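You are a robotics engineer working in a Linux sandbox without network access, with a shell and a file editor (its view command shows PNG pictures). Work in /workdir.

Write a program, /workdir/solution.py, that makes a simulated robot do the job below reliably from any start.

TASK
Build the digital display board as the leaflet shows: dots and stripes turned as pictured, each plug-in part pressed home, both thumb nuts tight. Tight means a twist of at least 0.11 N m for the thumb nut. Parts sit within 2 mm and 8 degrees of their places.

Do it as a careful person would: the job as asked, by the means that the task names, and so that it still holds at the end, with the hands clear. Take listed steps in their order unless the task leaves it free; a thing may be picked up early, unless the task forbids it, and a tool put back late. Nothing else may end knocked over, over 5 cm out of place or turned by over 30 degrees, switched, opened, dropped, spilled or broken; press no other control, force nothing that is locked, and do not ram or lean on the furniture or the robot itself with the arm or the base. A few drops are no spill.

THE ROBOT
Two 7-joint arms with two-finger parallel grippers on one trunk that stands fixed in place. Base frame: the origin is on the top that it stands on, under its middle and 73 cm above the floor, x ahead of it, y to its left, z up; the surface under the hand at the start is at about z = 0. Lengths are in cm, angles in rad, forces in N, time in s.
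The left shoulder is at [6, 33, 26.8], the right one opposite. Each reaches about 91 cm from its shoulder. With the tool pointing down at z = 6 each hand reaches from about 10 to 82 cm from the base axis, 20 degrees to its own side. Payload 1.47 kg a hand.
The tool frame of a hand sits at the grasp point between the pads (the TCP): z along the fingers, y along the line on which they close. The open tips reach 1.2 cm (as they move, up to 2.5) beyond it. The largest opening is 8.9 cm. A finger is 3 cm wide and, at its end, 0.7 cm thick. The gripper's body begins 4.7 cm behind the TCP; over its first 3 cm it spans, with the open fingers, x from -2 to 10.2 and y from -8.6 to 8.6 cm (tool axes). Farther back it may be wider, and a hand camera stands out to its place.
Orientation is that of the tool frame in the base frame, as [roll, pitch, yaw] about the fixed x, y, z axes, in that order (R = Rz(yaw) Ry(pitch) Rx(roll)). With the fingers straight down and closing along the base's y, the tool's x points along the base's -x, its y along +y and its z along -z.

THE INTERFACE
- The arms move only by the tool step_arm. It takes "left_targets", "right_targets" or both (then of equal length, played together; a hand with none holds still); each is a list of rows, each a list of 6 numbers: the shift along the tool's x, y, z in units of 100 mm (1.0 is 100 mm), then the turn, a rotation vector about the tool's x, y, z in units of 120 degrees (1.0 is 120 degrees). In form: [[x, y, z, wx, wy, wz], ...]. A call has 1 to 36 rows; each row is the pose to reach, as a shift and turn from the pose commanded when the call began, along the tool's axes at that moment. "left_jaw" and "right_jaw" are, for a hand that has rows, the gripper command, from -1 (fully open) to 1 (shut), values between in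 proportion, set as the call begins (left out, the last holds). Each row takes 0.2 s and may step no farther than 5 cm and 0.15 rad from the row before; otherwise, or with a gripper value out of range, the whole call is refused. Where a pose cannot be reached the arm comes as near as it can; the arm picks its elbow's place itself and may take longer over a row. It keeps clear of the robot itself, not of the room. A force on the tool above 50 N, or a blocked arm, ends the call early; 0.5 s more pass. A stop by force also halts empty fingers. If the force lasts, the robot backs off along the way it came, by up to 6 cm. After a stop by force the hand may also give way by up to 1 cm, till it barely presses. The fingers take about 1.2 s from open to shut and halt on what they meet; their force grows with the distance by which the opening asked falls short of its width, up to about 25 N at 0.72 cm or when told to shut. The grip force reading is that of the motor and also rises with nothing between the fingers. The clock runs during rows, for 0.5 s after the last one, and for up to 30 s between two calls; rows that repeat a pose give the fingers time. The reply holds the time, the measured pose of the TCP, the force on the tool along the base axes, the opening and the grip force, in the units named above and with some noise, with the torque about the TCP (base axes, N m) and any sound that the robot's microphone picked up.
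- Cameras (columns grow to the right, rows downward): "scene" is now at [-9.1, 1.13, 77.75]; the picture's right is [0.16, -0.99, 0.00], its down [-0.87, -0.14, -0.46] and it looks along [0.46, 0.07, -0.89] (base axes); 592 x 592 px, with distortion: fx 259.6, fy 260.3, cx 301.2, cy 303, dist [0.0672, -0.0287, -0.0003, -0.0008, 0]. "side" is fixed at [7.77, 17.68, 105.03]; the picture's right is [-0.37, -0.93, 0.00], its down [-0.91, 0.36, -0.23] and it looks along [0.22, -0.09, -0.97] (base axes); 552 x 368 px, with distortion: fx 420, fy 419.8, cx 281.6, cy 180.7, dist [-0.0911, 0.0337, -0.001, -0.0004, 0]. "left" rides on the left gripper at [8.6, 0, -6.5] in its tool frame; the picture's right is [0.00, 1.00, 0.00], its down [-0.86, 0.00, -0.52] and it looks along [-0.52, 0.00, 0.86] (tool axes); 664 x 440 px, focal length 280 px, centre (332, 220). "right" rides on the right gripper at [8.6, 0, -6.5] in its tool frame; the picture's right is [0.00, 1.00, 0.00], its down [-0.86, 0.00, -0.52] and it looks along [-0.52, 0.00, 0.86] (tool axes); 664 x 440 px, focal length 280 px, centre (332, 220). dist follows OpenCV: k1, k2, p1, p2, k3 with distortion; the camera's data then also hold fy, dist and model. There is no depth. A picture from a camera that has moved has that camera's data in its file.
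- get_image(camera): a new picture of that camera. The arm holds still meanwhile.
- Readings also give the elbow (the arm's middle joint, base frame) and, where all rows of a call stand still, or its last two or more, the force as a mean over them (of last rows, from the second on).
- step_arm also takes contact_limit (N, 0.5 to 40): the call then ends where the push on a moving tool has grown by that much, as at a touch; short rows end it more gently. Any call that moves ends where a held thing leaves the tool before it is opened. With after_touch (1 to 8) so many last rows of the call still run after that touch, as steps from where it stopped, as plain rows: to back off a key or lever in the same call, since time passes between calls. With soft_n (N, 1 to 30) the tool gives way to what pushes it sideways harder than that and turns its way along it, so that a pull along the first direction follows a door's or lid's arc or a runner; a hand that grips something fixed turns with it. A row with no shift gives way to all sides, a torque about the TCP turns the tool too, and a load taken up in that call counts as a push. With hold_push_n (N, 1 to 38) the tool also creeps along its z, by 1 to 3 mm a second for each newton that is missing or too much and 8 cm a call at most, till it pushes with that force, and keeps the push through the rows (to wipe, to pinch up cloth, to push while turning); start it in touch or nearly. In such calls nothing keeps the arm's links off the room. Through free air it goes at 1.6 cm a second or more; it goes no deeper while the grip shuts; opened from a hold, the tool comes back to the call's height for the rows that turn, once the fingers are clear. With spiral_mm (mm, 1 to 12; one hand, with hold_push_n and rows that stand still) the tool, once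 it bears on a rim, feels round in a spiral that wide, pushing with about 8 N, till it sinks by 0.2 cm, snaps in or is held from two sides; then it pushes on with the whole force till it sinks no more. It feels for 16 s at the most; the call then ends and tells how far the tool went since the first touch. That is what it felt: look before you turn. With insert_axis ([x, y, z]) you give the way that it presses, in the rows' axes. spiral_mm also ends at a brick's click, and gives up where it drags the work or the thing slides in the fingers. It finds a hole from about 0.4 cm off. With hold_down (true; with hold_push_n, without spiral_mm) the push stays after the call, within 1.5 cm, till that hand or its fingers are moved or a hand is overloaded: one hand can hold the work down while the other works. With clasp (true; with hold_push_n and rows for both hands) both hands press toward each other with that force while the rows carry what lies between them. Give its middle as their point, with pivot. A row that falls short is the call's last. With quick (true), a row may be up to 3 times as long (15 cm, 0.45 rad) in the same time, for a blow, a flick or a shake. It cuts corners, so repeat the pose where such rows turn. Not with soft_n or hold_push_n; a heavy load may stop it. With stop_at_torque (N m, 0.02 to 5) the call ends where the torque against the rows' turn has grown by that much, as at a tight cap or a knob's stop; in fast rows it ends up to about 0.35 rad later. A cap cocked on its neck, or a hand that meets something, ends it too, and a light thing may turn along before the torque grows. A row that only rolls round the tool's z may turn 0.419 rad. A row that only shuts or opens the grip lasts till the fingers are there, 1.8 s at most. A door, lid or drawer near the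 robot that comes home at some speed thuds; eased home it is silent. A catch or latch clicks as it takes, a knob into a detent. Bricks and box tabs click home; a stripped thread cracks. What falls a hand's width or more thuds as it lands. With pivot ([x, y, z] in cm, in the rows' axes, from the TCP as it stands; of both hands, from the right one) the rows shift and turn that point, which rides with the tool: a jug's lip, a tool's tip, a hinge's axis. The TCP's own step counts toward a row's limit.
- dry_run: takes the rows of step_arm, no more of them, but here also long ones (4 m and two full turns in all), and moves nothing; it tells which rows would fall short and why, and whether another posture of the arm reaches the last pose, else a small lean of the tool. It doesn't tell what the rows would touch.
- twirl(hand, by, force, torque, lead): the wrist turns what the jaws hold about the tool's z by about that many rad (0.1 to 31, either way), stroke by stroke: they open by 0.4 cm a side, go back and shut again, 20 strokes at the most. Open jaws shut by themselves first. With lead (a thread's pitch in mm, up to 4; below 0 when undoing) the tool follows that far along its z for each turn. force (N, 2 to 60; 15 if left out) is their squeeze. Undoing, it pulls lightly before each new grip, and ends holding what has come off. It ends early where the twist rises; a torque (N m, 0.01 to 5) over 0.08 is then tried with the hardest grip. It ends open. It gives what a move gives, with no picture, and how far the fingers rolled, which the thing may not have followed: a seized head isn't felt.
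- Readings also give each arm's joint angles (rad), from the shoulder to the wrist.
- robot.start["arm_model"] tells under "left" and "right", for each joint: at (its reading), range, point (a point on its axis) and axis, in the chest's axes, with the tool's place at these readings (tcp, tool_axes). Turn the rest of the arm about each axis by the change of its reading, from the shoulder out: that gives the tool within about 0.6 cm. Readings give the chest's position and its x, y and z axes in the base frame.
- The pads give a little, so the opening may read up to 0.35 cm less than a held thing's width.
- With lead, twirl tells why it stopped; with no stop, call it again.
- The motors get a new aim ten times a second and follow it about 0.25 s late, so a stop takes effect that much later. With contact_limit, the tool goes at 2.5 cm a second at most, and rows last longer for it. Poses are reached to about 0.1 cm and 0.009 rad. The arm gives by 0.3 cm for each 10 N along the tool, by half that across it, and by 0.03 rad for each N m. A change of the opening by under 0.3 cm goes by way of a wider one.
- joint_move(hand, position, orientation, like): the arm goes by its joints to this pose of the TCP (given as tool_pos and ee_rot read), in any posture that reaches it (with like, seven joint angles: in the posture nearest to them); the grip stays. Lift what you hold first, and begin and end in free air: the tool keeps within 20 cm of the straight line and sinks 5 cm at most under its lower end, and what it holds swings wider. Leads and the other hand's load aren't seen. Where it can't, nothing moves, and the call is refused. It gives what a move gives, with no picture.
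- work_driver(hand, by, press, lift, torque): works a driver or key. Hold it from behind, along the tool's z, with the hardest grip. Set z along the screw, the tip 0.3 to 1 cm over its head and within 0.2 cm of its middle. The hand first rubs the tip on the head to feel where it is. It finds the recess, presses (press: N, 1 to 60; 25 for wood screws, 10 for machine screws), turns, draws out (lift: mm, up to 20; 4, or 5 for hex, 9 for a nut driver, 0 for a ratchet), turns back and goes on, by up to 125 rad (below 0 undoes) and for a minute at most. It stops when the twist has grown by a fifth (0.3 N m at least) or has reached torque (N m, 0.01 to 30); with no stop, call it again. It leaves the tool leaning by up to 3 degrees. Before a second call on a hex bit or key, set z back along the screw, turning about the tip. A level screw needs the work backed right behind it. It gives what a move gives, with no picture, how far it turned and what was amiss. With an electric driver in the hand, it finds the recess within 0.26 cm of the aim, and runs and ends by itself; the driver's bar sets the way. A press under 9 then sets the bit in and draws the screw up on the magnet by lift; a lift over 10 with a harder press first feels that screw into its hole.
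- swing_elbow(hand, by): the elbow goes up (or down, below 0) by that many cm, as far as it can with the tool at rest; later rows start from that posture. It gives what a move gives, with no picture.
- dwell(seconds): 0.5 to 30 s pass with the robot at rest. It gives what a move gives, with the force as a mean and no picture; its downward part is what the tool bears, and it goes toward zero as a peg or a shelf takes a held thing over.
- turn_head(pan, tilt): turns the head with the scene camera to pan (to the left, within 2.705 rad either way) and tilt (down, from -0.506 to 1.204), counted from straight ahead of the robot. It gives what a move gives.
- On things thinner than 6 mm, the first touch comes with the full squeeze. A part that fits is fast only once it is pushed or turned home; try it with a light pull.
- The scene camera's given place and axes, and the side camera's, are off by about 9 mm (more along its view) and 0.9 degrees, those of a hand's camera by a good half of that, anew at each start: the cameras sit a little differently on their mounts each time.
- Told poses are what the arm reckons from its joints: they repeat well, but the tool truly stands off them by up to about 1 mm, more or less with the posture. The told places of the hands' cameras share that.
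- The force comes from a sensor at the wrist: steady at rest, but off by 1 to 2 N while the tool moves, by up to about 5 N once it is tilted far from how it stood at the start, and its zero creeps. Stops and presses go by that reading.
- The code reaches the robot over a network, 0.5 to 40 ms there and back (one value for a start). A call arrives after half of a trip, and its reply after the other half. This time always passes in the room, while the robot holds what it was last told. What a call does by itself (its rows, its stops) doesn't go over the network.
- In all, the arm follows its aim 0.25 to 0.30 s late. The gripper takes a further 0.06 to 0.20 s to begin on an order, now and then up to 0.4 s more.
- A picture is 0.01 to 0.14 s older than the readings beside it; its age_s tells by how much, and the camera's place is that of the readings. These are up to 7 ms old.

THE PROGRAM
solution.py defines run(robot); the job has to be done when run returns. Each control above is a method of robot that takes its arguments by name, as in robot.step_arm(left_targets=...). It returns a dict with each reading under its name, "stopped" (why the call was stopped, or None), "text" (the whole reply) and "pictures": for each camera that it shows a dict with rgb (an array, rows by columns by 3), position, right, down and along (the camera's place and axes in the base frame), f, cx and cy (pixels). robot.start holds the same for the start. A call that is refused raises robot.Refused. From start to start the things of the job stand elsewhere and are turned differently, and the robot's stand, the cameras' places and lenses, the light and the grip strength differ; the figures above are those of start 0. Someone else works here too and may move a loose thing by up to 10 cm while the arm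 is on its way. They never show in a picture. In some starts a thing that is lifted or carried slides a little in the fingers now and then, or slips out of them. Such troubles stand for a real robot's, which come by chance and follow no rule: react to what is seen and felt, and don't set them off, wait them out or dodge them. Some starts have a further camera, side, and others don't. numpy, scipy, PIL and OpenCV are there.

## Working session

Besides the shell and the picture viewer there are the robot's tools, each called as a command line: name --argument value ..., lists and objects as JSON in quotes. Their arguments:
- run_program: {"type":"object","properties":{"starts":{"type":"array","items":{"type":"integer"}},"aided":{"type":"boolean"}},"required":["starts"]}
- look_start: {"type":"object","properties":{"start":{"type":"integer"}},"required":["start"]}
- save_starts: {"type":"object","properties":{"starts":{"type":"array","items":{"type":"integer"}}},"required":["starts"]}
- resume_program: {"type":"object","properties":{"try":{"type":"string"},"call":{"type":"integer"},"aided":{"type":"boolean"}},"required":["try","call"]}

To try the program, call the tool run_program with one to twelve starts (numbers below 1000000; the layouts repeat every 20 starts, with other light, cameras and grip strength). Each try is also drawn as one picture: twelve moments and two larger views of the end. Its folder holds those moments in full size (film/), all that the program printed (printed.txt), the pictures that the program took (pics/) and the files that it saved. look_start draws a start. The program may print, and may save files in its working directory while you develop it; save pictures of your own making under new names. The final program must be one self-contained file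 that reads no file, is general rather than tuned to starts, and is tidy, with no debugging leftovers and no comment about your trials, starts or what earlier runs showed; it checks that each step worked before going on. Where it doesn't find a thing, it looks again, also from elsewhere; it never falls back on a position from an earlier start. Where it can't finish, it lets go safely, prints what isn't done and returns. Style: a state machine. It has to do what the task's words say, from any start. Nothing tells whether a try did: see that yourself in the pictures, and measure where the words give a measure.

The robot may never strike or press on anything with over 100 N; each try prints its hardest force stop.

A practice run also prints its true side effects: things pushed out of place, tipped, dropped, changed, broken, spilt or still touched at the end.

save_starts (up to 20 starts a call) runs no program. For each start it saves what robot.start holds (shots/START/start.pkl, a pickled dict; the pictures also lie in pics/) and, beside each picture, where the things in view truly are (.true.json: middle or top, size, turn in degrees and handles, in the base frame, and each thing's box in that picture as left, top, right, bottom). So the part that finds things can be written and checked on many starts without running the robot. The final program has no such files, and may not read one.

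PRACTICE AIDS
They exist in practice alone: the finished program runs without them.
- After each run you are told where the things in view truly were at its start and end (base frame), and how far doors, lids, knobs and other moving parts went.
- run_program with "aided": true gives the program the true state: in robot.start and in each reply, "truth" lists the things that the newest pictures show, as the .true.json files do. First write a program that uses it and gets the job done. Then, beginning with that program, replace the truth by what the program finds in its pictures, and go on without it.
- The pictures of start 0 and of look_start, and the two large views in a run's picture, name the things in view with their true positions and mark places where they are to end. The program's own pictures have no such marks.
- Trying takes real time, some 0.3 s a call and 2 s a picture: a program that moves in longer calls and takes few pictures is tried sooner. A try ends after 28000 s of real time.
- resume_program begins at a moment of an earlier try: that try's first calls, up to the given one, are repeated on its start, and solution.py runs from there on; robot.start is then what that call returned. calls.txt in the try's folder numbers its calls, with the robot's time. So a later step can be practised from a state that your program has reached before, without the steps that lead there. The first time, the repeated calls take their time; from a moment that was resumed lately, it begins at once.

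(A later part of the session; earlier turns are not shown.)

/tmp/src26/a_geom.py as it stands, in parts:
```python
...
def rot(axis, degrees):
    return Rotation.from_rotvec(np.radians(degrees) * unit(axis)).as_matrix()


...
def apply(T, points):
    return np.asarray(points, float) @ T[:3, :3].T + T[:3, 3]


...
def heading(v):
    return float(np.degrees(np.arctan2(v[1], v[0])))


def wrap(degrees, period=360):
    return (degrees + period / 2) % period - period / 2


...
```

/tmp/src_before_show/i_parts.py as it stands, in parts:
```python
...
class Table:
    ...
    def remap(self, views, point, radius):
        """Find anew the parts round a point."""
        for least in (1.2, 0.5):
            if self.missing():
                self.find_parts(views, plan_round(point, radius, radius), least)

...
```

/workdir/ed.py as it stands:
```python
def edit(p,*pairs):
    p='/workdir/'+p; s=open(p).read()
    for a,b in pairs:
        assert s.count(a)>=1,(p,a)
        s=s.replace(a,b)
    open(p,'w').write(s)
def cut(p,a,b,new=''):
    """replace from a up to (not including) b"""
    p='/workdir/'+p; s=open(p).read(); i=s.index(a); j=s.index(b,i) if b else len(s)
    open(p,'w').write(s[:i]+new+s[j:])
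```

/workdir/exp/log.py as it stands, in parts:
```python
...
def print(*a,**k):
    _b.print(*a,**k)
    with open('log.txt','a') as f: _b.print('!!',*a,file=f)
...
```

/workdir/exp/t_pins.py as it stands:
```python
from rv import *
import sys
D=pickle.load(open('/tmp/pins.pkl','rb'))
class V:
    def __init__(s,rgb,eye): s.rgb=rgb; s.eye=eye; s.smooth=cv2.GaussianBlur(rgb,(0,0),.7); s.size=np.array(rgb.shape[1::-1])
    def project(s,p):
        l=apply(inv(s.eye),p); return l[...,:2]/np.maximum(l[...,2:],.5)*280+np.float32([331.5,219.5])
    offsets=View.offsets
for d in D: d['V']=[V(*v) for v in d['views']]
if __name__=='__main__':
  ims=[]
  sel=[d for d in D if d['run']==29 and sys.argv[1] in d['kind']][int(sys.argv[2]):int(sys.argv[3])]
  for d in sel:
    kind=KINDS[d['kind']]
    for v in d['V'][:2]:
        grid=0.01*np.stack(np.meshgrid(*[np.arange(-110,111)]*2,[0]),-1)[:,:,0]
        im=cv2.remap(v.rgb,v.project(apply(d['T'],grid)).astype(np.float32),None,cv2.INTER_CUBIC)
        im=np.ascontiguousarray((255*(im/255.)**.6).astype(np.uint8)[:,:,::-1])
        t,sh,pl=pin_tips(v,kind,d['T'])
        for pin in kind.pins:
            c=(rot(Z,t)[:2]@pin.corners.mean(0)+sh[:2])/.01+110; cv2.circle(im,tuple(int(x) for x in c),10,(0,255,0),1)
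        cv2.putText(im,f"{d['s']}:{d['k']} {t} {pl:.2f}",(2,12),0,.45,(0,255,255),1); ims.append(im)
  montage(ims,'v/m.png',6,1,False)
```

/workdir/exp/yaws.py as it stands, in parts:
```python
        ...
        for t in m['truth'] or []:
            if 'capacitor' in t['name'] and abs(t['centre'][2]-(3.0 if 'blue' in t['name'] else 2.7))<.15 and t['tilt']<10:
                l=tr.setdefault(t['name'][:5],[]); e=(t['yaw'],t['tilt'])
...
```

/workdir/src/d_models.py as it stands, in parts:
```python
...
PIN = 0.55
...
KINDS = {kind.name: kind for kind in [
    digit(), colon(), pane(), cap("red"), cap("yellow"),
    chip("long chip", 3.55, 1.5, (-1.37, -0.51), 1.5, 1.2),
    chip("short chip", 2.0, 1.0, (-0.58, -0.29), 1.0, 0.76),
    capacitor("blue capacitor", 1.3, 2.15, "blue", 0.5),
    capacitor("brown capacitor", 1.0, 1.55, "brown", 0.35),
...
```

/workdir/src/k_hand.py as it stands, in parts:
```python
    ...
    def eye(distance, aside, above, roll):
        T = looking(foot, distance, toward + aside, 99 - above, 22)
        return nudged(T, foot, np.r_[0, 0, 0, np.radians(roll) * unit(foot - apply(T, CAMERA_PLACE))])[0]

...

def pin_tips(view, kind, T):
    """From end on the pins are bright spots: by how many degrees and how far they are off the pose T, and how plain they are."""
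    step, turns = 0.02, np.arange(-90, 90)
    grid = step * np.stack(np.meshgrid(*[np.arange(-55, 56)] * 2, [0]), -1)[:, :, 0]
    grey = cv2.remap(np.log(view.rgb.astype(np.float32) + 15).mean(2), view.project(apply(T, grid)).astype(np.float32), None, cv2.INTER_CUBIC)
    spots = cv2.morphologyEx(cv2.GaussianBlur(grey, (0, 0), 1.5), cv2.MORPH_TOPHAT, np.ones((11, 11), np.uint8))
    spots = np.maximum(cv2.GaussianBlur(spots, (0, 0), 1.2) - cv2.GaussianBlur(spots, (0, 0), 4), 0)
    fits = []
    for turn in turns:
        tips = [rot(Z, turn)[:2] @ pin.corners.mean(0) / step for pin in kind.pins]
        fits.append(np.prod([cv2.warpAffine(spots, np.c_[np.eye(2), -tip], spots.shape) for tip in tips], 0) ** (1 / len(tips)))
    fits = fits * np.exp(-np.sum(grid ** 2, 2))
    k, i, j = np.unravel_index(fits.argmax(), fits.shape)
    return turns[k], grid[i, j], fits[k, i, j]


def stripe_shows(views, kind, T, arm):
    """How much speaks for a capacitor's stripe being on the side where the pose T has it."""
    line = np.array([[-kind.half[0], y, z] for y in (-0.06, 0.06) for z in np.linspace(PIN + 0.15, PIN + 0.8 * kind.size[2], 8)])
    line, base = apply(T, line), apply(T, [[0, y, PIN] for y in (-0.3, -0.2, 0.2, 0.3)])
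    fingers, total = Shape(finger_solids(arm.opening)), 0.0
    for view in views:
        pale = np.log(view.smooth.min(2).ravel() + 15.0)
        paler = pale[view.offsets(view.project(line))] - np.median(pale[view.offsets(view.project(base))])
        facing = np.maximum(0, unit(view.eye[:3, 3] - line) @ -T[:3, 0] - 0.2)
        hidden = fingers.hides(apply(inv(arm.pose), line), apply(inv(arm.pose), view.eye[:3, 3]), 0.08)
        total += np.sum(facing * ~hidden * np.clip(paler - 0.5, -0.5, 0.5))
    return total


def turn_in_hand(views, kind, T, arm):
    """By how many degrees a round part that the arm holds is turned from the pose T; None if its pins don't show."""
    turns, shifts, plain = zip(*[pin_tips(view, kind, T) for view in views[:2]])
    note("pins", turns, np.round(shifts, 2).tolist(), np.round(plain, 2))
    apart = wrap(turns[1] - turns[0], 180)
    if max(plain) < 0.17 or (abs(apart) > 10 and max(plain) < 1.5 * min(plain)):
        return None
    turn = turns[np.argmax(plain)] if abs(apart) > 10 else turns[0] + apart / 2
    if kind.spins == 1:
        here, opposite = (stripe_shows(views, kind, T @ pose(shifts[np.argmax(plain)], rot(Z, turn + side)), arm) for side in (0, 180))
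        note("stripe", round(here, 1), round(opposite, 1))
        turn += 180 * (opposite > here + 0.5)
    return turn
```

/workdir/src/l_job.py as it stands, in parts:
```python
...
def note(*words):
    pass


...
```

```bash
cd /workdir && cat > exp/t_p3.py <<'E'
from t_pins import *
STEP=0.02
def end_on(view,T,z):
    grid = STEP * np.stack(np.meshgrid(*[np.arange(-70, 71)] * 2, [z / STEP]), -1)[:, :, 0]
    return cv2.remap(np.log(view.rgb.astype(np.float32) + 15), view.project(apply(T, grid)).astype(np.float32), None, cv2.INTER_CUBIC)
def brush(radius):
    return cv2.getStructuringElement(cv2.MORPH_ELLIPSE, (2 * round(radius / STEP) + 1,) * 2)
def pin_map(view,kind,T,turns):
    spots = cv2.morphologyEx(cv2.GaussianBlur(end_on(view,T,0).mean(2), (0, 0), 1.5), cv2.MORPH_TOPHAT, np.ones((11, 11), np.uint8))
    spots = np.maximum(cv2.GaussianBlur(spots, (0, 0), 1.2) - cv2.GaussianBlur(spots, (0, 0), 4), 0)
    foot = cv2.morphologyEx(cv2.GaussianBlur(end_on(view,T,PIN),(0,0),1.5), cv2.MORPH_OPEN, brush(0.12))
    disc = brush(kind.half[0] - 0.12).astype(np.float32); disc/=disc.sum()
    mottle = np.sqrt(np.maximum(cv2.filter2D(foot ** 2, -1, disc) - cv2.filter2D(foot, -1, disc) ** 2, 0).sum(2))
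    plain = np.exp(-cv2.erode(mottle, brush(0.06)) / 0.2)
    fits=[]
    for turn in turns:
        tips = [rot(Z, turn)[:2] @ pin.corners.mean(0) / STEP for pin in kind.pins]
        fits.append(plain*np.prod([cv2.warpAffine(spots, np.c_[np.eye(2), -tip], spots.shape) for tip in tips], 0) ** (1 / len(tips)))
    return spots,np.array(fits),mottle
def pins(views,kind,T):
    turns=np.arange(-90,90,3); maps=[pin_map(v,kind,T,turns) for v in views]
    grid = STEP * np.stack(np.meshgrid(*[np.arange(-70, 71)] * 2), -1)
    res=[]
    for spots,fits,mottle in maps:
        fits=fits*np.exp(-np.sum(grid**2,2))
        k,i,j=np.unravel_index(fits.argmax(),fits.shape)
        far=(np.linalg.norm(grid-grid[i,j],axis=2)>.15)[None]|(np.abs(wrap(turns-turns[k],180))>20)[:,None,None]
        ends=[]
        for pin in (kind.pins[0],kind.pins[-1]):
            tip=grid[i,j]+rot(Z,turns[k])[:2]@pin.corners.mean(0)
            w=spots**3*np.exp(-np.sum((grid-tip)**2,2)/.01); ends.append(np.tensordot(w,grid,2)/w.sum())
        res.append((heading(ends[1]-ends[0]),turns[k],grid[i,j],fits[k,i,j],(fits*far).max()/fits[k,i,j],mottle[i,j]))
    return res
if __name__=='__main__':
  for d in D:
    r=pins(d['V'][:2],KINDS[d['kind']],d['T'])
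    print(d['s'],d['k'],d['kind'][:6],' | '.join(f'{a:.1f} {s.round(2)} {f:.2f} 2nd {q:.2f}' for a,t,s,f,q,m in r), '<<<' if abs(r[0][0]-r[1][0])>4 or max(r[0][4],r[1][4])>.7 else '')
E
./py exp/t_p3.py
```

```text
62 60 brown  -11.2 [0.   0.02] 0.31 2nd 0.45 | -10.8 [-0.02  0.06] 0.28 2nd 0.41 
62 78 brown  -17.5 [-0.06 -0.14] 0.27 2nd 0.50 | -18.5 [ 0.   -0.14] 0.27 2nd 0.41 
62 90 brown  19.9 [0.04 0.02] 0.25 2nd 0.35 | 19.8 [0.04 0.04] 0.23 2nd 0.35 
62 102 brown  -12.3 [ 0.04 -0.1 ] 0.28 2nd 0.66 | -12.6 [ 0.   -0.06] 0.26 2nd 0.69 
62 124 brown  14.0 [0.06 0.02] 0.32 2nd 0.37 | 13.6 [0.08 0.06] 0.28 2nd 0.38 
62 131 blue c 4.0 [ 0.06 -0.08] 0.19 2nd 0.22 | 3.5 [ 0.04 -0.08] 0.19 2nd 0.24 
62 250 blue c 15.7 [ 0.04 -0.02] 0.19 2nd 0.22 | 15.7 [ 0.02 -0.02] 0.20 2nd 0.20 
63 61 brown  -5.9 [-0.06  0.06] 0.23 2nd 0.31 | -5.3 [-0.08  0.02] 0.26 2nd 0.39 
63 73 brown  21.9 [-0.04 -0.02] 0.29 2nd 0.39 | 21.3 [-0.06 -0.02] 0.21 2nd 0.52 
63 80 brown  -2.0 [0.1 0.1] 0.23 2nd 0.65 | -1.6 [0.1  0.12] 0.28 2nd 0.60 
63 87 blue c -0.3 [-0.02  0.04] 0.19 2nd 0.19 | -0.1 [-0.02  0.02] 0.25 2nd 0.19 
63 94 buzzer 33.5 [ 0.04 -0.02] 0.34 2nd 0.12 | 33.5 [0.   0.06] 0.34 2nd 0.73 <<<
63 101 buzzer -0.5 [ 0.06 -0.06] 0.33 2nd 0.08 | -0.4 [ 0.04 -0.04] 0.49 2nd 0.52 
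64 60 brown  -3.7 [-0.04 -0.02] 0.23 2nd 0.43 | -2.5 [-0.02 -0.04] 0.25 2nd 0.40 
64 67 brown  4.6 [-0.2  0. ] 0.22 2nd 0.47 | 5.2 [-0.2  -0.04] 0.22 2nd 0.23 
64 79 blue c 0.2 [ 0.   -0.04] 0.20 2nd 0.23 | 0.5 [ 0.02 -0.06] 0.24 2nd 0.15 
64 86 blue c -0.4 [-0.06 -0.04] 0.18 2nd 0.22 | -0.2 [ 0.   -0.06] 0.21 2nd 0.13 
64 93 blue c -0.7 [ 0.04 -0.1 ] 0.21 2nd 0.21 | -0.8 [ 0.06 -0.1 ] 0.23 2nd 0.17 
64 100 blue c -1.7 [ 0.1  -0.08] 0.20 2nd 0.25 | -1.9 [ 0.08 -0.1 ] 0.23 2nd 0.25 
64 107 blue c -3.8 [-0.02 -0.1 ] 0.21 2nd 0.27 | -3.6 [-0.04 -0.08] 0.16 2nd 0.21 
64 114 buzzer 14.6 [ 0.   -0.08] 0.40 2nd 0.07 | 14.4 [ 0.02 -0.12] 0.36 2nd 0.18 
65 55 brown  5.8 [ 0.02 -0.06] 0.23 2nd 0.40 | 5.2 [ 0.04 -0.02] 0.26 2nd 0.50 
65 62 brown  -0.2 [ 0.   -0.26] 0.23 2nd 0.25 | -0.6 [ 0.02 -0.24] 0.28 2nd 0.43 
65 69 blue c -0.3 [0.14 0.04] 0.18 2nd 0.23 | 0.1 [0.16 0.02] 0.19 2nd 0.12 
65 76 buzzer -19.2 [0.18 0.02] 0.33 2nd 0.15 | -19.1 [0.2  0.02] 0.29 2nd 0.25 
66 60 brown  9.0 [-0.02  0.  ] 0.25 2nd 0.57 | 9.5 [ 0.   -0.04] 0.26 2nd 0.51 
66 67 blue c 11.8 [0.1  0.06] 0.22 2nd 0.15 | 11.6 [0.06 0.06] 0.19 2nd 0.20 
66 74 buzzer -85.9 [ 0.   -0.02] 0.33 2nd 0.09 | -86.0 [-0.02  0.  ] 0.40 2nd 0.30 
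66 81 buzzer 0.7 [-0.06 -0.04] 0.38 2nd 0.11 | 1.0 [-0.04 -0.04] 0.39 2nd 0.05 
69 98 brown  13.7 [ 0.06 -0.02] 0.30 2nd 0.43 | 12.2 [ 0.06 -0.02] 0.28 2nd 0.47 
69 119 brown  5.7 [0.08 0.  ] 0.28 2nd 0.41 | 4.8 [0.02 0.  ] 0.26 2nd 0.48 
69 132 blue c 17.4 [0.04 0.12] 0.23 2nd 0.19 | 17.6 [0.04 0.14] 0.16 2nd 0.16 
69 139 buzzer -27.0 [-0.04  0.  ] 0.30 2nd 0.40 | -27.9 [-0.04  0.  ] 0.30 2nd 0.31 
69 146 buzzer -1.0 [0.06 0.  ] 0.35 2nd 0.10 | -1.1 [0.06 0.02] 0.39 2nd 0.07 
70 64 brown  15.3 [0.02 0.02] 0.28 2nd 0.42 | 15.6 [ 0.   -0.02] 0.21 2nd 0.50 
70 71 blue c 11.0 [ 0.04 -0.12] 0.17 2nd 0.20 | 10.5 [ 0.02 -0.1 ] 0.26 2nd 0.31 
70 78 blue c 12.9 [-0.02 -0.08] 0.16 2nd 0.21 | 12.5 [-0.06 -0.08] 0.16 2nd 0.36 
70 85 blue c 15.6 [ 0.02 -0.02] 0.17 2nd 0.19 | 14.7 [0.04 0.  ] 0.15 2nd 0.23 
70 92 buzzer -46.8 [ 0.04 -0.04] 0.33 2nd 0.16 | -47.0 [ 0.04 -0.06] 0.34 2nd 0.19 
70 99 buzzer 0.9 [-0.08  0.  ] 0.34 2nd 0.29 | 1.1 [-0.1  0. ] 0.37 2nd 0.16 
73 64 brown  16.5 [ 0.   -0.02] 0.27 2nd 0.40 | 17.0 [0. 0.] 0.26 2nd 0.46 
73 76 blue c 17.9 [-0.04  0.04] 0.20 2nd 0.36 | 17.5 [-0.04  0.02] 0.19 2nd 0.24 
73 83 blue c 19.2 [-0.06  0.04] 0.17 2nd 0.37 | 18.9 [-0.1   0.08] 0.20 2nd 0.33 
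73 90 buzzer -38.8 [0.06 0.1 ] 0.38 2nd 0.19 | -39.6 [0.04 0.12] 0.35 2nd 0.21 
73 97 buzzer 3.3 [0.12 0.12] 0.34 2nd 0.25 | 2.7 [0.14 0.12] 0.29 2nd 0.08 
74 75 brown  10.0 [0.18 0.06] 0.26 2nd 0.36 | 11.0 [0.16 0.06] 0.28 2nd 0.42 
74 82 blue c -0.9 [ 0.02 -0.02] 0.24 2nd 0.22 | -1.0 [ 0.04 -0.06] 0.19 2nd 0.22 
74 89 buzzer -56.5 [-0.08 -0.08] 0.25 2nd 0.47 | -56.6 [-0.06 -0.08] 0.33 2nd 0.30 
74 96 buzzer -0.8 [ 0.04 -0.02] 0.36 2nd 0.25 | -1.3 [ 0.06 -0.04] 0.30 2nd 0.10 
75 62 brown  -5.0 [-0.14  0.  ] 0.27 2nd 0.52 | -4.6 [-0.14  0.  ] 0.28 2nd 0.44 
75 69 brown  6.6 [0.02 0.04] 0.26 2nd 0.54 | 6.1 [0.02 0.04] 0.31 2nd 0.41 
75 81 blue c 0.6 [-0.08 -0.02] 0.21 2nd 0.29 | 0.3 [-0.06 -0.02] 0.24 2nd 0.27 
75 88 buzzer -50.4 [-0.08  0.02] 0.38 2nd 0.34 | -50.4 [-0.06  0.02] 0.33 2nd 0.30 
75 95 buzzer -18.1 [ 0.02 -0.12] 0.39 2nd 0.28 | -18.2 [ 0.   -0.14] 0.33 2nd 0.27 
75 107 buzzer -17.7 [ 0.02 -0.08] 0.34 2nd 0.26 | -17.9 [-0.02 -0.1 ] 0.31 2nd 0.22 
79 66 brown  0.8 [-0.1   0.24] 0.28 2nd 0.36 | -0.1 [-0.1   0.26] 0.26 2nd 0.51 
79 78 blue c -0.1 [-0.14 -0.02] 0.19 2nd 0.38 | -0.2 [-0.14 -0.02] 0.29 2nd 0.22 
79 85 buzzer 41.7 [0.08 0.  ] 0.40 2nd 0.20 | 41.8 [0.08 0.  ] 0.34 2nd 0.11 
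120 79 brown  19.7 [ 0.12 -0.04] 0.21 2nd 0.38 | 20.0 [ 0.12 -0.12] 0.28 2nd 0.29 
120 86 brown  9.2 [ 0.08 -0.1 ] 0.34 2nd 0.34 | 7.8 [ 0.08 -0.14] 0.19 2nd 0.34 
120 103 brown  -7.5 [-0.06 -0.06] 0.27 2nd 0.41 | -6.8 [-0.06 -0.06] 0.32 2nd 0.43 
120 110 blue c 18.5 [ 0.08 -0.16] 0.28 2nd 0.20 | 18.1 [ 0.1  -0.18] 0.20 2nd 0.29 
120 117 buzzer -36.3 [0.04 0.08] 0.30 2nd 0.17 | -36.3 [0.04 0.08] 0.36 2nd 0.17 
120 124 buzzer 2.7 [-0.02  0.04] 0.31 2nd 0.16 | 2.6 [0.   0.06] 0.38 2nd 0.13 
41 130 brown  23.9 [0.14 0.06] 0.28 2nd 0.34 | 23.8 [0.12 0.1 ] 0.35 2nd 0.31 
41 145 blue c 17.3 [-0.06  0.  ] 0.23 2nd 0.15 | 17.1 [-0.04  0.  ] 0.22 2nd 0.19 
41 152 blue c 15.1 [-0.04 -0.02] 0.23 2nd 0.17 | 14.8 [-0.06  0.  ] 0.29 2nd 0.20 
41 159 buzzer 40.7 [-0.08  0.04] 0.32 2nd 0.22 | 40.2 [-0.08  0.06] 0.43 2nd 0.15 
41 166 buzzer -0.3 [0.02 0.06] 0.38 2nd 0.16 | -0.8 [0.02 0.08] 0.33 2nd 0.30 
48 72 brown  2.6 [0.02 0.02] 0.34 2nd 0.46 | 2.8 [0.   0.04] 0.29 2nd 0.42 
48 79 blue c 2.6 [ 0.   -0.02] 0.21 2nd 0.19 | 3.0 [-0.04 -0.02] 0.20 2nd 0.14 
48 86 buzzer -87.8 [0.   0.02] 0.38 2nd 0.16 | -87.5 [0.04 0.04] 0.43 2nd 0.13 
48 93 buzzer -0.6 [0.04 0.04] 0.38 2nd 0.07 | -0.5 [0.   0.02] 0.46 2nd 0.06 
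51 65 brown  14.7 [0.04 0.04] 0.29 2nd 0.43 | 14.3 [0.02 0.06] 0.24 2nd 0.32 
51 72 blue c 10.7 [-0.04  0.06] 0.27 2nd 0.16 | 10.7 [-0.04  0.02] 0.17 2nd 0.16 
51 79 buzzer 88.1 [0.04 0.02] 0.39 2nd 0.23 | 88.0 [0.04 0.02] 0.33 2nd 0.13 
51 86 buzzer -0.5 [-0.02 -0.02] 0.37 2nd 0.06 | -0.5 [0.   0.02] 0.37 2nd 0.09 
57 56 brown  49.1 [-0.14 -0.1 ] 0.01 2nd 0.87 | -89.4 [-0.34  0.24] 0.01 2nd 0.91 <<<
```

```bash
cd /workdir && cat > /tmp/e.py <<'E'
from ed import *
cut('src/k_hand.py','def pin_tips(view, kind, T):','def stripe_shows(','''def pin_tips(view, kind, T):
    """From end on the pins are bright spots on a plain foot: by how many degrees and how far they are off the pose T, and how plain they are."""
    step, turns = 0.02, np.arange(-90, 90, 3)
    grid = step * np.stack(np.meshgrid(*[np.arange(-70, 71)] * 2, [0]), -1)[:, :, 0]

    def plane(z):
        pixels = view.project(apply(T, grid + z * Z)).astype(np.float32)
        return cv2.GaussianBlur(cv2.remap(np.log(view.rgb.astype(np.float32) + 15), pixels, None, cv2.INTER_CUBIC), (0, 0), 1.5)

    def brush(radius):
        return cv2.getStructuringElement(cv2.MORPH_ELLIPSE, (2 * round(radius / step) + 1,) * 2)

    def tips(turn):
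        return [rot(Z, turn) @ (pin.corners.mean(0) * [1, 1, 0]) for pin in kind.pins]

    spots = cv2.morphologyEx(plane(0).mean(2), cv2.MORPH_TOPHAT, np.ones((11, 11), np.uint8))
    spots = np.maximum(cv2.GaussianBlur(spots, (0, 0), 1.2) - cv2.GaussianBlur(spots, (0, 0), 4), 0)
    foot, inside = cv2.morphologyEx(plane(PIN), cv2.MORPH_OPEN, brush(0.12)), brush(kind.half[0] - 0.12)
    mean, square = (cv2.filter2D(foot ** power, -1, inside / inside.sum()) for power in (1, 2))
    mottle = cv2.erode(np.sqrt(np.maximum(square - mean ** 2, 0).sum(2)), brush(0.06))
    fits = np.array([np.prod([cv2.warpAffine(spots, np.c_[np.eye(2), -tip[:2] / step], spots.shape) for tip in tips(turn)], 0) for turn in turns])
    fits = fits ** (1 / len(kind.pins)) * np.exp(-mottle / 0.2 - np.sum(grid ** 2, 2))
    k, i, j = np.unravel_index(fits.argmax(), fits.shape)
    weights = [spots ** 3 * np.exp(-np.sum((grid - grid[i, j] - tip) ** 2, 2) / 0.01) + 1e-12 for tip in tips(turns[k])]
    first, *_, last = (np.tensordot(weight, grid, 2) / weight.sum() for weight in weights)
    return heading(last - first), grid[i, j], fits[k, i, j]


''')
edit('src/k_hand.py',('''    note("pins", turns,''','''    note("pins", np.round(turns, 1),'''),('if max(plain) < 0.17 or (abs(apart) > 10 and','if max(plain) < 0.09 or (abs(apart) > 10 and'))
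E
./py /tmp/e.py; cat > /tmp/t.py <<'E'
import sys; sys.path.insert(0,'/workdir/exp')
from t_pins import *
for d in D[::9]:
    print(d['s'],d['k'],[np.round(pin_tips(v,KINDS[d['kind']],d['T'])[::2],2) for v in d['V'][:2]])
E
./py /tmp/t.py; cat src/j_grasp.py
```

```text
62 60 [array([-11.17,   0.31]), array([-10.84,   0.28])]
63 80 [array([-1.96,  0.23]), array([-1.6 ,  0.28])]
64 100 [array([-1.72,  0.2 ]), array([-1.86,  0.23])]
66 74 [array([-85.95,   0.33]), array([-86.02,   0.4 ])]
70 78 [array([12.89,  0.16]), array([12.54,  0.16])]
74 75 [array([9.97, 0.26]), array([10.99,  0.28])]
75 107 [array([-17.65,   0.34]), array([-17.86,   0.31])]
120 124 [array([2.74, 0.31]), array([2.55, 0.38])]
48 93 [array([-0.63,  0.38]), array([-0.52,  0.46])]

# ----------------------------------------------------------------------------
# Choosing how to hold a part
# ----------------------------------------------------------------------------

WIDE_GAP, TIGHT_GAP = 0.45, 0.22
REGRASP, FAIR_COST, MOST_COST = 3.0, 7.5, 12.0
BARE = Relief([])


def finger_points(width, gap):
    """Points over the room that the fingers take up while they shut on a width from a gap on each side."""
    back = np.array([0.2, 0.55, 0.9, 1.3, 1.8, 2.4, 3.0])
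    plate = [(x, 0) for x in np.linspace(-1.4, 1.4, 11)] + [(x, z) for x in (-1.58, 1.58) for z in back]
    rib = [(x, z) for x in (-0.8, 0, 0.8) for z in (1.1, 1.9, 2.8)]
    link = [(x, z) for x in (-2, 0, 2) for z in (4.0, 5.2)]
    layers = [(plate, y) for y in np.linspace(0.04, gap + 0.62, 4)] + [(rib, gap + 1), (rib, gap + 1.32), (link, 0.3), (link, gap + 1.6)]
    return np.float32([(x, side * (width / 2 + y), fingertip(width) - z) for outline, y in layers for x, z in outline for side in (-1, 1)])


def way_out(T):
    """The direction nearest to straight up in which open fingers at T slide off what is between them."""
    return unit(Z - T[2, 1] * T[:3, 1])


def awkwardness(R):
    """What it costs to work with the tool's axes so (... x 3 x 3); infinite if the hand would lie on the table."""
    lean, tilt = np.degrees(np.arctan2(R[..., 2, 0], -R[..., 2, 2])), np.degrees(np.arcsin(np.abs(R[..., 2, 1]).clip(0, 1)))
    cost = np.where(lean > 0, lean / 62, lean / 36) ** 2 + (tilt / 22) ** 2
    return np.where((lean > -39) & (lean < 72) & (tilt < 46), cost, np.inf)


def crowding(R, places, width, gap, relief, room=None):
    """What it costs that the hand comes near things, with the tool's axes R and the TCP at each of the places."""
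    places = np.float32(places)
    cost = np.full(len(places), np.inf)
    balls = HAND_BALLS[:-HAND_TIPS]
    if room and hand_gap(room, pose(places.mean(0), R)) < 0:
        return cost
    fingers = finger_points(width, gap) @ np.float32(R.T)
    lowest = fingers[np.argsort(fingers[:, 2])[:100:6]]
    if abs(R[2, 1]) > 0.1:
        fingers = np.vstack([fingers] + [fingers[::3] + np.float32(lift * way_out(R)) for lift in (0.6, 1.5)])
    left = np.flatnonzero(places[:, 2] + lowest[0, 2] > 0)
    for points in (lowest, fingers):
        points = places[left, None] + points
        cells = relief.cells(points)
        tops = relief.over(cells, 0.1)
        clear = (points[..., 2] - tops).min(1)
        free_of = (points[..., 2] - tops - 0.07 * (tops > 0)).min(1) > 0
        left, points, cells, clear = (values[free_of] for values in (left, points, cells, clear))
    near = sum(weight * ((points[..., 2] - relief.over(cells, margin)).min(1) < 0) for margin, weight in ((0.2, 1.0), (0.3, 0.6), (0.5, 0.3)))
    body = relief.under_balls(places[left, None] + balls[:, :3] @ R.T, balls[:, 3]).min(1)
    cost[left] = np.where(body > 0.25, near + 4 * np.maximum(0, 0.2 - clear) + 0.8 * np.maximum(0, 1.3 - body), np.inf)
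    return cost


class Grip:
    """One way of turning the hand to a part, with all the places for the pads on it that hold it."""

    def __init__(self, kind, closing, approach, width, face, area):
        self.width = width
        self.axes = np.array([np.cross(closing, approach), closing, approach]).T
        aside, deep = np.stack(np.meshgrid(np.arange(-2.2, 2.21, 0.2), np.arange(-1.5, 2.3, 0.1))).reshape(2, -1, 1)
        inside, behind = 1.48 - np.abs(face @ self.axes[:, 0] - aside), deep - 0.12 - face @ approach
        covered = (inside > 0) & (behind > 0) & (inside + behind > 0.15)
        held = area * covered.mean(1)
        keep = (held > min(0.1, 0.4 * area)) & (behind.min(1) < 0.7)
        covered, aside, deep, held = covered[keep] / covered[keep].sum(1, keepdims=True), aside[keep], deep[keep], held[keep]
        self.places = kind.middle + aside * self.axes[:, 0] + (deep - fingertip(width)) * approach
        self.patches = covered @ face
        self.spans = np.sqrt(np.maximum(covered @ np.sum(face ** 2, 1) - np.sum(self.patches ** 2, 1), 0)) + 0.12
        self.costs = 4 * np.exp(-held / min(0.45, 0.6 * area)) + 0.5 * np.exp(-held / 1.5) + 0.25 * np.abs(aside[:, 0])

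    def tool(self, i):
        return pose(self.places[i], self.axes)

    def leverage(self, T):
        """What it costs that a push from above, with the part at T, turns it in the fingers."""
        return (np.linalg.norm(self.patches @ T[:2, :3].T, axis=1) / self.spans) ** 2


def grips_for(kind, roll):
    """All the ways to turn the hand to a part; those across a round one start from `roll` degrees."""
    def spots(half):
        n = max(3, min(round(half / 0.04), 24))
        return (np.arange(n) + 0.5) * 2 * half / n - half

    grips = []
    for turn in range(0, 360 // kind.spins, 15 if kind.round else 90):
        R = rot(Z, turn + roll)
        width, breadth = np.abs(R[:2, :2].T) @ kind.size[:2] if not kind.round else (kind.size[0], 0.35)
        face = np.array([a * R[:, 1] + z * Z for a in ([0] if kind.round else spots(breadth / 2)) for z in spots(kind.half[2])])
        if width < FULL_OPENING - 2:
            grips += [(R[:, 0], rot(R[:, 0], lean) @ -Z, width, face, breadth * kind.size[2]) for lean in np.arange(0, 360, 7.5)]
    if kind.name == "cell":
        face = np.array([(x, y, 0) for x in spots(1) for y in spots(1) if x * x + y * y < 1])
        grips.append((Z, -Y, kind.size[2], face, np.pi))
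    grips += [(-closing, *rest) for closing, *rest in grips if kind.spins == 2]
    if kind.name == "pane":
        return [grip for grip in grips if grip[1][2] < -0.999]
    return grips


def released(poses, cost=0.0):
    """Where a part may be let go so as to end at the poses, and what each of these costs."""
    drops = (0.03, 0.3, 0.6)
    return np.array([shifted(T, drop * Z) for drop in drops for T in poses]), cost + np.repeat([0, 0.9, 1.45], len(poses))


@dataclass
class Move:
    """An arm takes a part from one pose to another with the tool at `hold` in the part's frame."""

    cost: float
    arm: Arm
    hold: np.ndarray
    width: float
    gap: float
    start: np.ndarray
    goal: np.ndarray
    seats: bool = False


class Planner:
    """Finds the next move for a loose part."""

    def __init__(self, rig, table, part, relief=None):
        self.rig, self.table, self.kind = rig, table, part.kind
        self.relief = relief or table.relief(without=[part])
        self.pose, self.roll = part.pose, 0.0
        if self.kind.round and abs(part.pose[2, 2]) < 0.97:
            self.roll = wrap(heading(part.pose[2, :2]) - 90, 15)
            if not self.kind.pins:
                self.pose, self.roll = part.pose @ self.kind.turned(rot(Z, self.roll)), 0.0
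        self.starts = np.array([self.pose @ T for T in self.kind.same])
        self.ways = grips_for(self.kind, self.roll)
        self.axes = np.array([[np.cross(closing, approach), closing, approach] for closing, approach, *_ in self.ways]).transpose(0, 2, 1)
        self._grips = {}

    def grip(self, i):
        if i not in self._grips:
            self._grips[i] = Grip(self.kind, *self.ways[i])
        return self._grips[i]

    def _end(self, grip, poses, costs, relief, gaps, among):
        """For one end of a move: (pose, gap) of each way to stand there, and the costs of these for each place of the pads."""
        ends = [(k, gap) for k in np.flatnonzero(costs < costs.min() + 1.5) for gap in gaps]
        rows = np.full((len(ends), len(among)), np.inf)
        for row, (k, gap) in zip(rows, ends):
            row[among] = costs[k] + (gap < gaps[0]) + crowding(poses[k][:3, :3] @ grip.axes, apply(poses[k], grip.places[among]), grip.width,
                                                               gap, relief, None if relief is BARE else self.rig.room)
        return [(poses[k], gap) for k, gap in ends], rows

    def best_move(self, starts, goals, extras=0.0, arms=(None,), limit=MOST_COST, reliefs=(None, None), pushed=False):
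        """The cheapest move from one of the starts to one of the goals, or None. Without arms, reach is left out."""
        picks, puts = (awkwardness(np.array(poses)[None, :, :3, :3] @ self.axes[:, None]) for poses in (starts, goals))
        puts = puts + extras
        bounds = picks.min(1) + puts.min(1)
        best = None
        for i in np.argsort(bounds):
            if bounds[i] + 0.8 > limit:
                break
            grip = self.grip(i)
            among = grip.costs + bounds[i] < limit
            if not among.any():
                continue
            first, first_costs = self._end(grip, starts, picks[i], reliefs[0] or self.relief, (WIDE_GAP, TIGHT_GAP), among)
            first_costs += grip.costs
            among = first_costs.min(0) + puts[i].min() < limit
            if not among.any():
                continue
            last, last_costs = self._end(grip, goals, puts[i], reliefs[1] or self.relief, (TIGHT_GAP,), among)
            last_costs += [grip.leverage(T) * (1 if pushed else 0.1) for T, _ in last]
            for arm in arms:
                move = self._reached(arm, grip, (first, last), (first_costs.copy(), last_costs.copy()), reliefs, limit)
                if move:
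                    best, limit = move, move.cost - (0.5 if arm else 0.2)
        return best

    def _reached(self, arm, grip, ends, costs, reliefs, limit):
        """The cheapest move with this grip that the arm can make. Reach is worked out only where it may matter."""
        checked = set(), set()
        while True:
            total = costs[0].min(0) + costs[1].min(0) + (0.4 if arm and arm is not self.rig.busy else 0)
            j = total.argmin()
            if total[j] >= limit:
                return None
            rows = [cost[:, j].argmin() for cost in costs]
            pending = [side for side in (0, 1) if arm and reliefs[side] is not BARE and rows[side] not in checked[side]]
            if not pending:
                (start, gap), (goal, _) = ends[0][rows[0]], ends[1][rows[1]]
                return Move(total[j], arm, grip.tool(j), grip.width, gap, start, goal)
            side = pending[0]
            T = ends[side][rows[side]][0]
            alike = [k for k, (other, _) in enumerate(ends[side]) if np.array_equal(other, T)]
            checked[side].update(alike)
            costs[side][alike] += 0.35 * max(0, arm.reach_cost(T @ grip.tool(j)) - 0.8)

    def seat_goals(self, seat):
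        """The poses at which the part may be let go at its seat, and what each costs."""
        T = self.table.board @ seat.place
        lifts = [0] + [seat.drop] * bool(seat.drop)
        return [shifted(T, lift * Z) @ same for lift in lifts for same in self.kind.same], np.repeat(2.0 * (np.array(lifts) > 0), len(self.kind.same))

    def to_seat(self, seat, arms, limit=MOST_COST):
        move = self.best_move(self.starts, *self.seat_goals(seat), arms, limit, pushed=True)
        return move and replace(move, seats=True)

    def rests(self):
        """The firm ways to lie at the origin of a table: for each the poses that are alike, and what its wobble costs."""
        rolls = self.kind.round and self.kind.pins
        for rest, firmness in zip(self.kind.rests, self.kind.firmness):
            if firmness > 0.2:
                turns = range(0, 360 // self.kind.spins, 15) if rolls and abs(rest[2, 2]) < 0.1 else [0]
                for turn in turns:
                    yield [rest @ self.kind.turned(rot(Z, turn - self.roll)) @ T for T in self.kind.same], 0.3 / firmness

    def prospects(self, seat):
        """For each firm rest on a bare table: the cost of all the moves from there to the seat, and the first of them."""
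        rests = list(self.rests())
        moves = [self.best_move(poses, *self.seat_goals(seat), reliefs=(BARE, None), pushed=True) for poses, _ in rests]
        costs = [move.cost + wobble if move else np.inf for move, (_, wobble) in zip(moves, rests)]
        for _ in range(2 * (len(rests) < 20 and any(moves))):
            goals, extras = (np.concatenate(values) for values in zip(*[released(poses, cost) for (poses, _), cost in zip(rests, costs)]))
            for i, (poses, wobble) in enumerate(rests):
                move = self.best_move(poses, goals, extras, limit=min(costs[i] - REGRASP - wobble - 0.1, 3 * MOST_COST), reliefs=(BARE, BARE))
                if move:
                    moves[i], costs[i] = move, move.cost + REGRASP + wobble
        return [(poses, cost, move) for (poses, _), cost, move in zip(rests, costs, moves) if move]

    def free_spots(self, count=6):
        """Bare places on the table with room for a hand, the roomiest and nearest first."""
        board = self.table.board[:3, 3]
        spots = PLAN[::3, ::3].reshape(-1, 3)
        spots = spots[(spots[:, 0] > 13) & (spots[:, 0] < board[0] + 12) & (np.abs(spots[:, 1] - board[1]) < 42)]
        room = sum(self.relief.at(spots, margin) == 0 for margin in (3, 4, 5, 7)) * (self.relief.at(spots, 3) == 0)
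        worth = room + np.minimum(self.rig.room.distance(spots + 2 * Z), 16) / 3
        worth -= (np.linalg.norm(spots - self.pose[:3, 3], axis=1) + np.abs(spots[:, 1] - board[1])) / 20
        worth[room == 0] = -np.inf
        chosen = []
        while len(chosen) < count and np.isfinite(worth.max()):
            chosen.append(spots[worth.argmax()])
            worth[np.linalg.norm(spots - chosen[-1], axis=1) < 9] = -np.inf
        return chosen

    def strain(self, T, width, arms, gap=WIDE_GAP):
        """What it costs the best of the arms to have its tool at T."""
        cost = awkwardness(T[:3, :3])
        cost += crowding(T[:3, :3], [T[:3, 3]], width, gap, self.relief, self.rig.room)[0] if np.isfinite(cost) else 0
        return cost + 0.35 * min(arm.reach_cost(T) for arm in arms) if np.isfinite(cost) else np.inf

    def _placed(self, move, following):
        """A move with its goal put on the best bare spot, or None. It costs more if the following move can't start there."""
        flipped = replace(move, hold=move.hold @ pose(R=rot(Z, 180)))
        moves = [move] + [flipped] * bool(self.strain(move.start @ flipped.hold, move.width, [move.arm], move.gap) < 3)
        fallback = None
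        for spot in self.free_spots():
            options = []
            for T in (pose(spot, rot(Z, turn)) for turn in range(0, 360, 30)):
                costs = [self.strain(T @ move.goal @ move.hold, move.width, [move.arm], TIGHT_GAP) for move in moves]
                if np.isfinite(min(costs)):
                    then = self.strain(T @ following.start @ following.hold, following.width, self.rig.arms.values()) if following else 0
                    options.append((then, min(costs), replace(moves[np.argmin(costs)], goal=T @ move.goal)))
            if options:
                then, _, best = min(options, key=lambda option: min(option[0], 99) + option[1])
                if np.isfinite(then):
                    return best
                if not fallback and np.linalg.norm((best.goal - best.start)[:2, 3]) > 9:
                    fallback = replace(best, cost=best.cost + REGRASP)
        return fallback

    def to_table(self, prospects, arms, limit=np.inf):
        """The best move to a bare spot, with the cost of the moves that follow it."""
        best = None
        for poses, later, following in sorted(prospects, key=lambda prospect: prospect[1]):
            move = self.best_move(self.starts, *released(poses), arms, min(MOST_COST, limit - REGRASP - later), (None, BARE))
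            move = move and self._placed(replace(move, cost=move.cost + REGRASP + later), following)
            if move and move.cost < limit:
                best, limit = move, move.cost - 0.5
        return best

    def next_move(self, seat, arms, fair=FAIR_COST):
        """The move to the seat, or else one that turns or shifts the part first; None if there is neither."""
        direct = self.to_seat(seat, arms)
        if direct and direct.cost < fair:
            return direct
        return self.to_table(self.prospects(seat), arms, direct.cost + 2 if direct else np.inf) or direct

    def aside(self, arms):
        """A move that takes the part out of the way."""
        return self.to_table([(poses, wobble, None) for poses, wobble in self.rests()], arms)

    def drag(self, arms):
        """A move in which shut fingertips bear on the part and draw it toward the open, or None."""
        skin, corners = (apply(self.pose, points) for points in (self.kind.shape.skin(0.3)[0], self.kind.body.corners))
        crest = corners[corners[:, 2] > corners[:, 2].max() - 0.05].mean(0)
        options = []
        for way in (rot(Z, turn) @ X for turn in range(0, 360, 15)):
            rolls = self.kind.round and abs(self.pose[2, 2]) < 0.3 and abs(self.pose[:3, 2] @ way) < 0.95
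            shift = (1 if rolls else 3) * way
            if all((self.relief.at(skin + t * shift, -0.1) < skin[:, 2] + 0.15).all() for t in (0.3, 0.6, 1)):
                hemmed = sum(np.mean(self.relief.at(skin + shift, margin) > corners[:, 2].min() + 0.2) for margin in (0.5, 1, 2, 3))
                hemmed -= min(self.rig.room.distance(crest + shift), 16) / 4
                for side, ahead in product(range(0, 360, 15), (0, 0.3)):
                    T = pose(crest + ahead * way + fingertip(0) * Z, downward(side))
                    cost = crowding(T[:3, :3], T[:3, 3] + [0 * shift, shift], 0, 0, self.relief, self.rig.room).sum()
                    options.append((cost + 4 * hemmed + 2 * ahead, T, shift))
        for cost, T, shift in sorted(options, key=lambda option: option[0])[:40]:
            arm = min(arms, key=lambda arm: arm.reach_cost(T, shifted(T, shift)))
            if np.isfinite(cost + arm.reach_cost(T, shifted(T, shift))):
                return Move(cost, arm, inv(self.pose) @ T, 0, 0, self.pose, shifted(self.pose, shift))
        return None

    def carry_on(self, move, seat):
        """The move with a new goal that suits the way the part now sits in the hand, or None.

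        The goal is the seat; without one, a bare spot or the place that the part came from.
        """
        if seat:
            goals, extras = self.seat_goals(seat)
        else:
            rests = [(T, wobble) for poses, wobble in self.rests() for T in poses] + [(self.kind.rests[0], 9)]
            rest = min(rests, key=lambda rest: rest[1] + awkwardness((rest[0] @ move.hold)[:3, :3]))[0]
            goals = [move.start] + [pose(spot, rot(Z, turn)) @ rest for spot in self.free_spots(2) for turn in range(0, 360, 45)]
            extras = np.r_[-9 if self.kind.name in HOMES else 9, np.zeros(len(goals) - 1)]
        costs = [extra + self.strain(shifted(T @ move.hold, 0.15 * Z), move.width, [move.arm], TIGHT_GAP) for T, extra in zip(goals, extras)]
        return replace(move, goal=goals[np.argmin(costs)], seats=bool(seat)) if np.isfinite(min(costs)) else None
```

```bash
cd /workdir && grep -E '^\[|^!!|\. (review|track|pins|load)' runs/029_start62/log.txt | sed -n '/^\[55\]/,/^\[175\]/p' | grep -vE 'CHOOSE|PLAN|INSPECT|SET_DOWN|RECOVER|track' | cut -c1-150 | sed 's/call [0-9]* //; s/capacitor/cap/g; s/np.int64//g'
```

```text
  . review brown cap -> brown cap [ 23.52 -48.5    0.5 ] up -0.00 yaw 119 m 3.5 s 0.67 l 0 moved [ 0.02  0.   -0.  ]
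[59] PICK brown cap right cost 6.8 w 1.0 gap 0.45 29/68/-0 > -115/-22/0 seats=True at [ 24.7 -47.9   0.5]
[60] SHOW brown cap 
  . pins ((-13), (-13)) [[0.02, 0.0, 0.0], [0.0, 0.04, 0.0]] [0.39 0.36]
[61] SEAT brown cap 
!! brown cap: the right arm finds no free way to [ 21.3 -16.7   8.1]
  . review brown cap -> brown cap [ 34.   -48.52   0.5 ] up 0.00 yaw -134 m 3.9 s 0.60 l 0 moved [ 0.   -0.02 -0.  ]
[67] PICK brown cap right cost 9.3 w 1.0 gap 0.45 136/-0/0 > 120/-0/0 seats=False at [ 33.  -47.6   0.5]
  . review brown cap -> brown cap [ 32.51 -48.49   0.5 ] up -0.01 yaw -145 m 3.8 s 0.65 l 0 moved [ 0.01  0.01 -0.  ]
[72] PICK brown cap right cost 8.8 w 1.0 gap 0.45 121/1/-0 > 120/-0/-0 seats=False at [ 31.8 -47.3   0.5]
  . review brown cap -> brown cap [ 32.49 -48.45   0.5 ] up 0.00 yaw -150 m 3.8 s 0.67 l 0 moved [-0.01  0.05  0.  ]
[77] PICK brown cap right cost 7.2 w 1.0 gap 0.45 120/67/0 > -125/-22/0 seats=True at [ 31.8 -47.3   0.5]
[78] SHOW brown cap 
  . pins ((-20), (-20)) [[-0.08, -0.16, 0.0], [-0.02, -0.14, 0.0]] [0.33 0.32]
!! brown cap: the pins point the wrong way for this grip
  . review brown cap -> brown cap [ 32.56 -48.46   0.5 ] up -0.00 yaw 176 m 3.7 s 0.72 l 0 moved [ 0.06  0.04 -0.  ]
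[84] PICK brown cap right cost 9.5 w 1.0 gap 0.45 86/0/0 > 120/-0/0 seats=False at [ 32.6 -47.1   0.5]
  . review brown cap -> brown cap [ 32.48 -48.45   0.5 ] up -0.00 yaw 29 m 3.8 s 0.67 l 0 moved [-0.02  0.05 -0.  ]
[89] PICK brown cap right cost 7.0 w 1.0 gap 0.45 120/60/-0 > -86/-30/0 seats=True at [ 31.8 -47.3   0.5]
[90] SHOW brown cap 
  . pins ((20), (20)) [[0.06, 0.02, 0.0], [0.06, 0.04, 0.0]] [0.35 0.29]
!! brown cap: the pins point the wrong way for this grip
  . review brown cap -> brown cap [ 32.5  -48.56   0.5 ] up -0.00 yaw -135 m 3.8 s 0.63 l 0 moved [-0.   -0.06 -0.  ]
[96] PICK brown cap right cost 9.4 w 1.0 gap 0.45 135/0/0 > 120/-0/0 seats=False at [ 31.6 -47.6   0.5]
  . review brown cap -> brown cap [ 31.04 -48.43   0.5 ] up 0.00 yaw -151 m 3.9 s 0.61 l 0 moved [ 0.04  0.07 -0.  ]
[101] PICK brown cap right cost 6.6 w 1.0 gap 0.45 119/67/-0 > -120/-22/0 seats=True at [ 30.4 -47.3   0.5]
[102] SHOW brown cap 
  . pins ((-13), (-53)) [[0.06, -0.12, 0.0], [0.42, 0.22, 0.0]] [0.35 0.33]
!! brown cap: the pins don't show where they should be
  . review brown cap -> brown cap [ 31.04 -48.44   0.5 ] up -0.01 yaw 179 m 3.9 s 0.64 l 0 moved [ 0.04  0.06 -0.  ]
[108] PICK brown cap right cost 9.5 w 1.0 gap 0.45 88/0/0 > 120/-0/0 seats=False at [ 31.1 -47.1   0.5]
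  . review brown cap -> brown cap [ 31.04 -48.42   0.5 ] up -0.00 yaw 29 m 3.9 s 0.65 l 0 moved [ 0.04  0.08 -0.  ]
[113] PICK brown cap right cost 8.8 w 1.0 gap 0.45 120/0/-0 > 120/-0/-0 seats=False at [ 30.4 -47.3   0.5]
  . review brown cap -> brown cap [ 30.98 -48.54   0.5 ] up 0.00 yaw 32 m 3.9 s 0.65 l 0 moved [-0.02 -0.04 -0.  ]
[118] PICK brown cap right cost 8.8 w 1.0 gap 0.45 119/-0/0 > 120/-0/0 seats=False at [ 30.3 -47.4   0.5]
  . review brown cap -> brown cap [ 30.98 -48.54   0.5 ] up 0.00 yaw 30 m 3.9 s 0.62 l 0 moved [-0.02 -0.04  0.  ]
[123] PICK brown cap right cost 4.4 w 1.0 gap 0.45 120/67/-0 > -49/-23/0 seats=True at [ 30.3 -47.4   0.5]
[124] SHOW brown cap 
  . pins ((13), (13)) [[0.08, 0.0, 0.0], [0.08, 0.04, 0.0]] [0.42 0.35]
[125] SEAT brown cap 
[126] VERIFY brown cap 
  . review blue cap -> blue cap [27.23 33.35  0.65] up 0.01 yaw -53 m 3.7 s 0.68 l 0 moved [-0.03 -0.02  0.  ]
[130] PICK blue cap left cost 6.7 w 1.3 gap 0.45 37/-30/0 > -64/60/0 seats=True at [25.9 32.4  0.6]
[131] SHOW blue cap 
  . pins ((-23), (4)) [[-0.42, 0.0, 0.0], [0.04, -0.1, 0.0]] [0.25 0.25]
!! blue cap: the pins don't show where they should be
  . review blue cap -> blue cap [34.04 33.97  0.65] up 0.00 yaw -87 m 3.2 s 0.61 l 0 moved [ 0.04 -0.03 -0.  ]
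[137] SEARCH blue cap 
  . review blue cap -> blue cap [34.03 33.93  0.65] up -0.01 yaw -88 m 3.4 s 0.64 l 0 moved [-0.02 -0.02  0.  ]
[141] SEARCH blue cap 
  . review blue cap -> blue cap [34.02 33.93  0.65] up 0.01 yaw -87 m 3.5 s 0.63 l 0 moved [-0.02 -0.01  0.  ]
[145] SEARCH blue cap 
  . review blue cap -> blue cap [34.03 33.93  0.65] up 0.01 yaw -86 m 3.5 s 0.60 l 0 moved [-0.01  0.    0.  ]
[149] SEARCH blue cap 
  . review blue cap -> blue cap [34.01 33.95  0.65] up 0.00 yaw -87 m 3.3 s 0.67 l 0 moved [-0.05  0.01 -0.  ]
[153] SEARCH blue cap 
  . review blue cap -> blue cap [34.06 33.93  0.65] up -0.00 yaw -88 m 3.4 s 0.63 l 0 moved [0.03 0.01 0.  ]
[157] SEARCH blue cap 
  . review blue cap -> blue cap [33.98 33.92  0.65] up 0.01 yaw -86 m 3.5 s 0.65 l 0 moved [-0.05 -0.01  0.  ]
[161] SEARCH blue cap 
  . review blue cap -> blue cap [34.05 33.93  0.65] up -0.00 yaw -88 m 3.5 s 0.67 l 0 moved [0.03 0.02 0.  ]
[165] SEARCH blue cap 
  . review blue cap -> blue cap [34.01 33.94  0.65] up -0.01 yaw -89 m 3.4 s 0.63 l 0 moved [-0.05  0.04 -0.  ]
[169] SEARCH blue cap 
  . review blue cap -> blue cap [34.05 33.94  0.65] up 0.01 yaw -86 m 3.4 s 0.64 l 0 moved [0.01 0.03 0.  ]
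[173] SEARCH blue cap 
```

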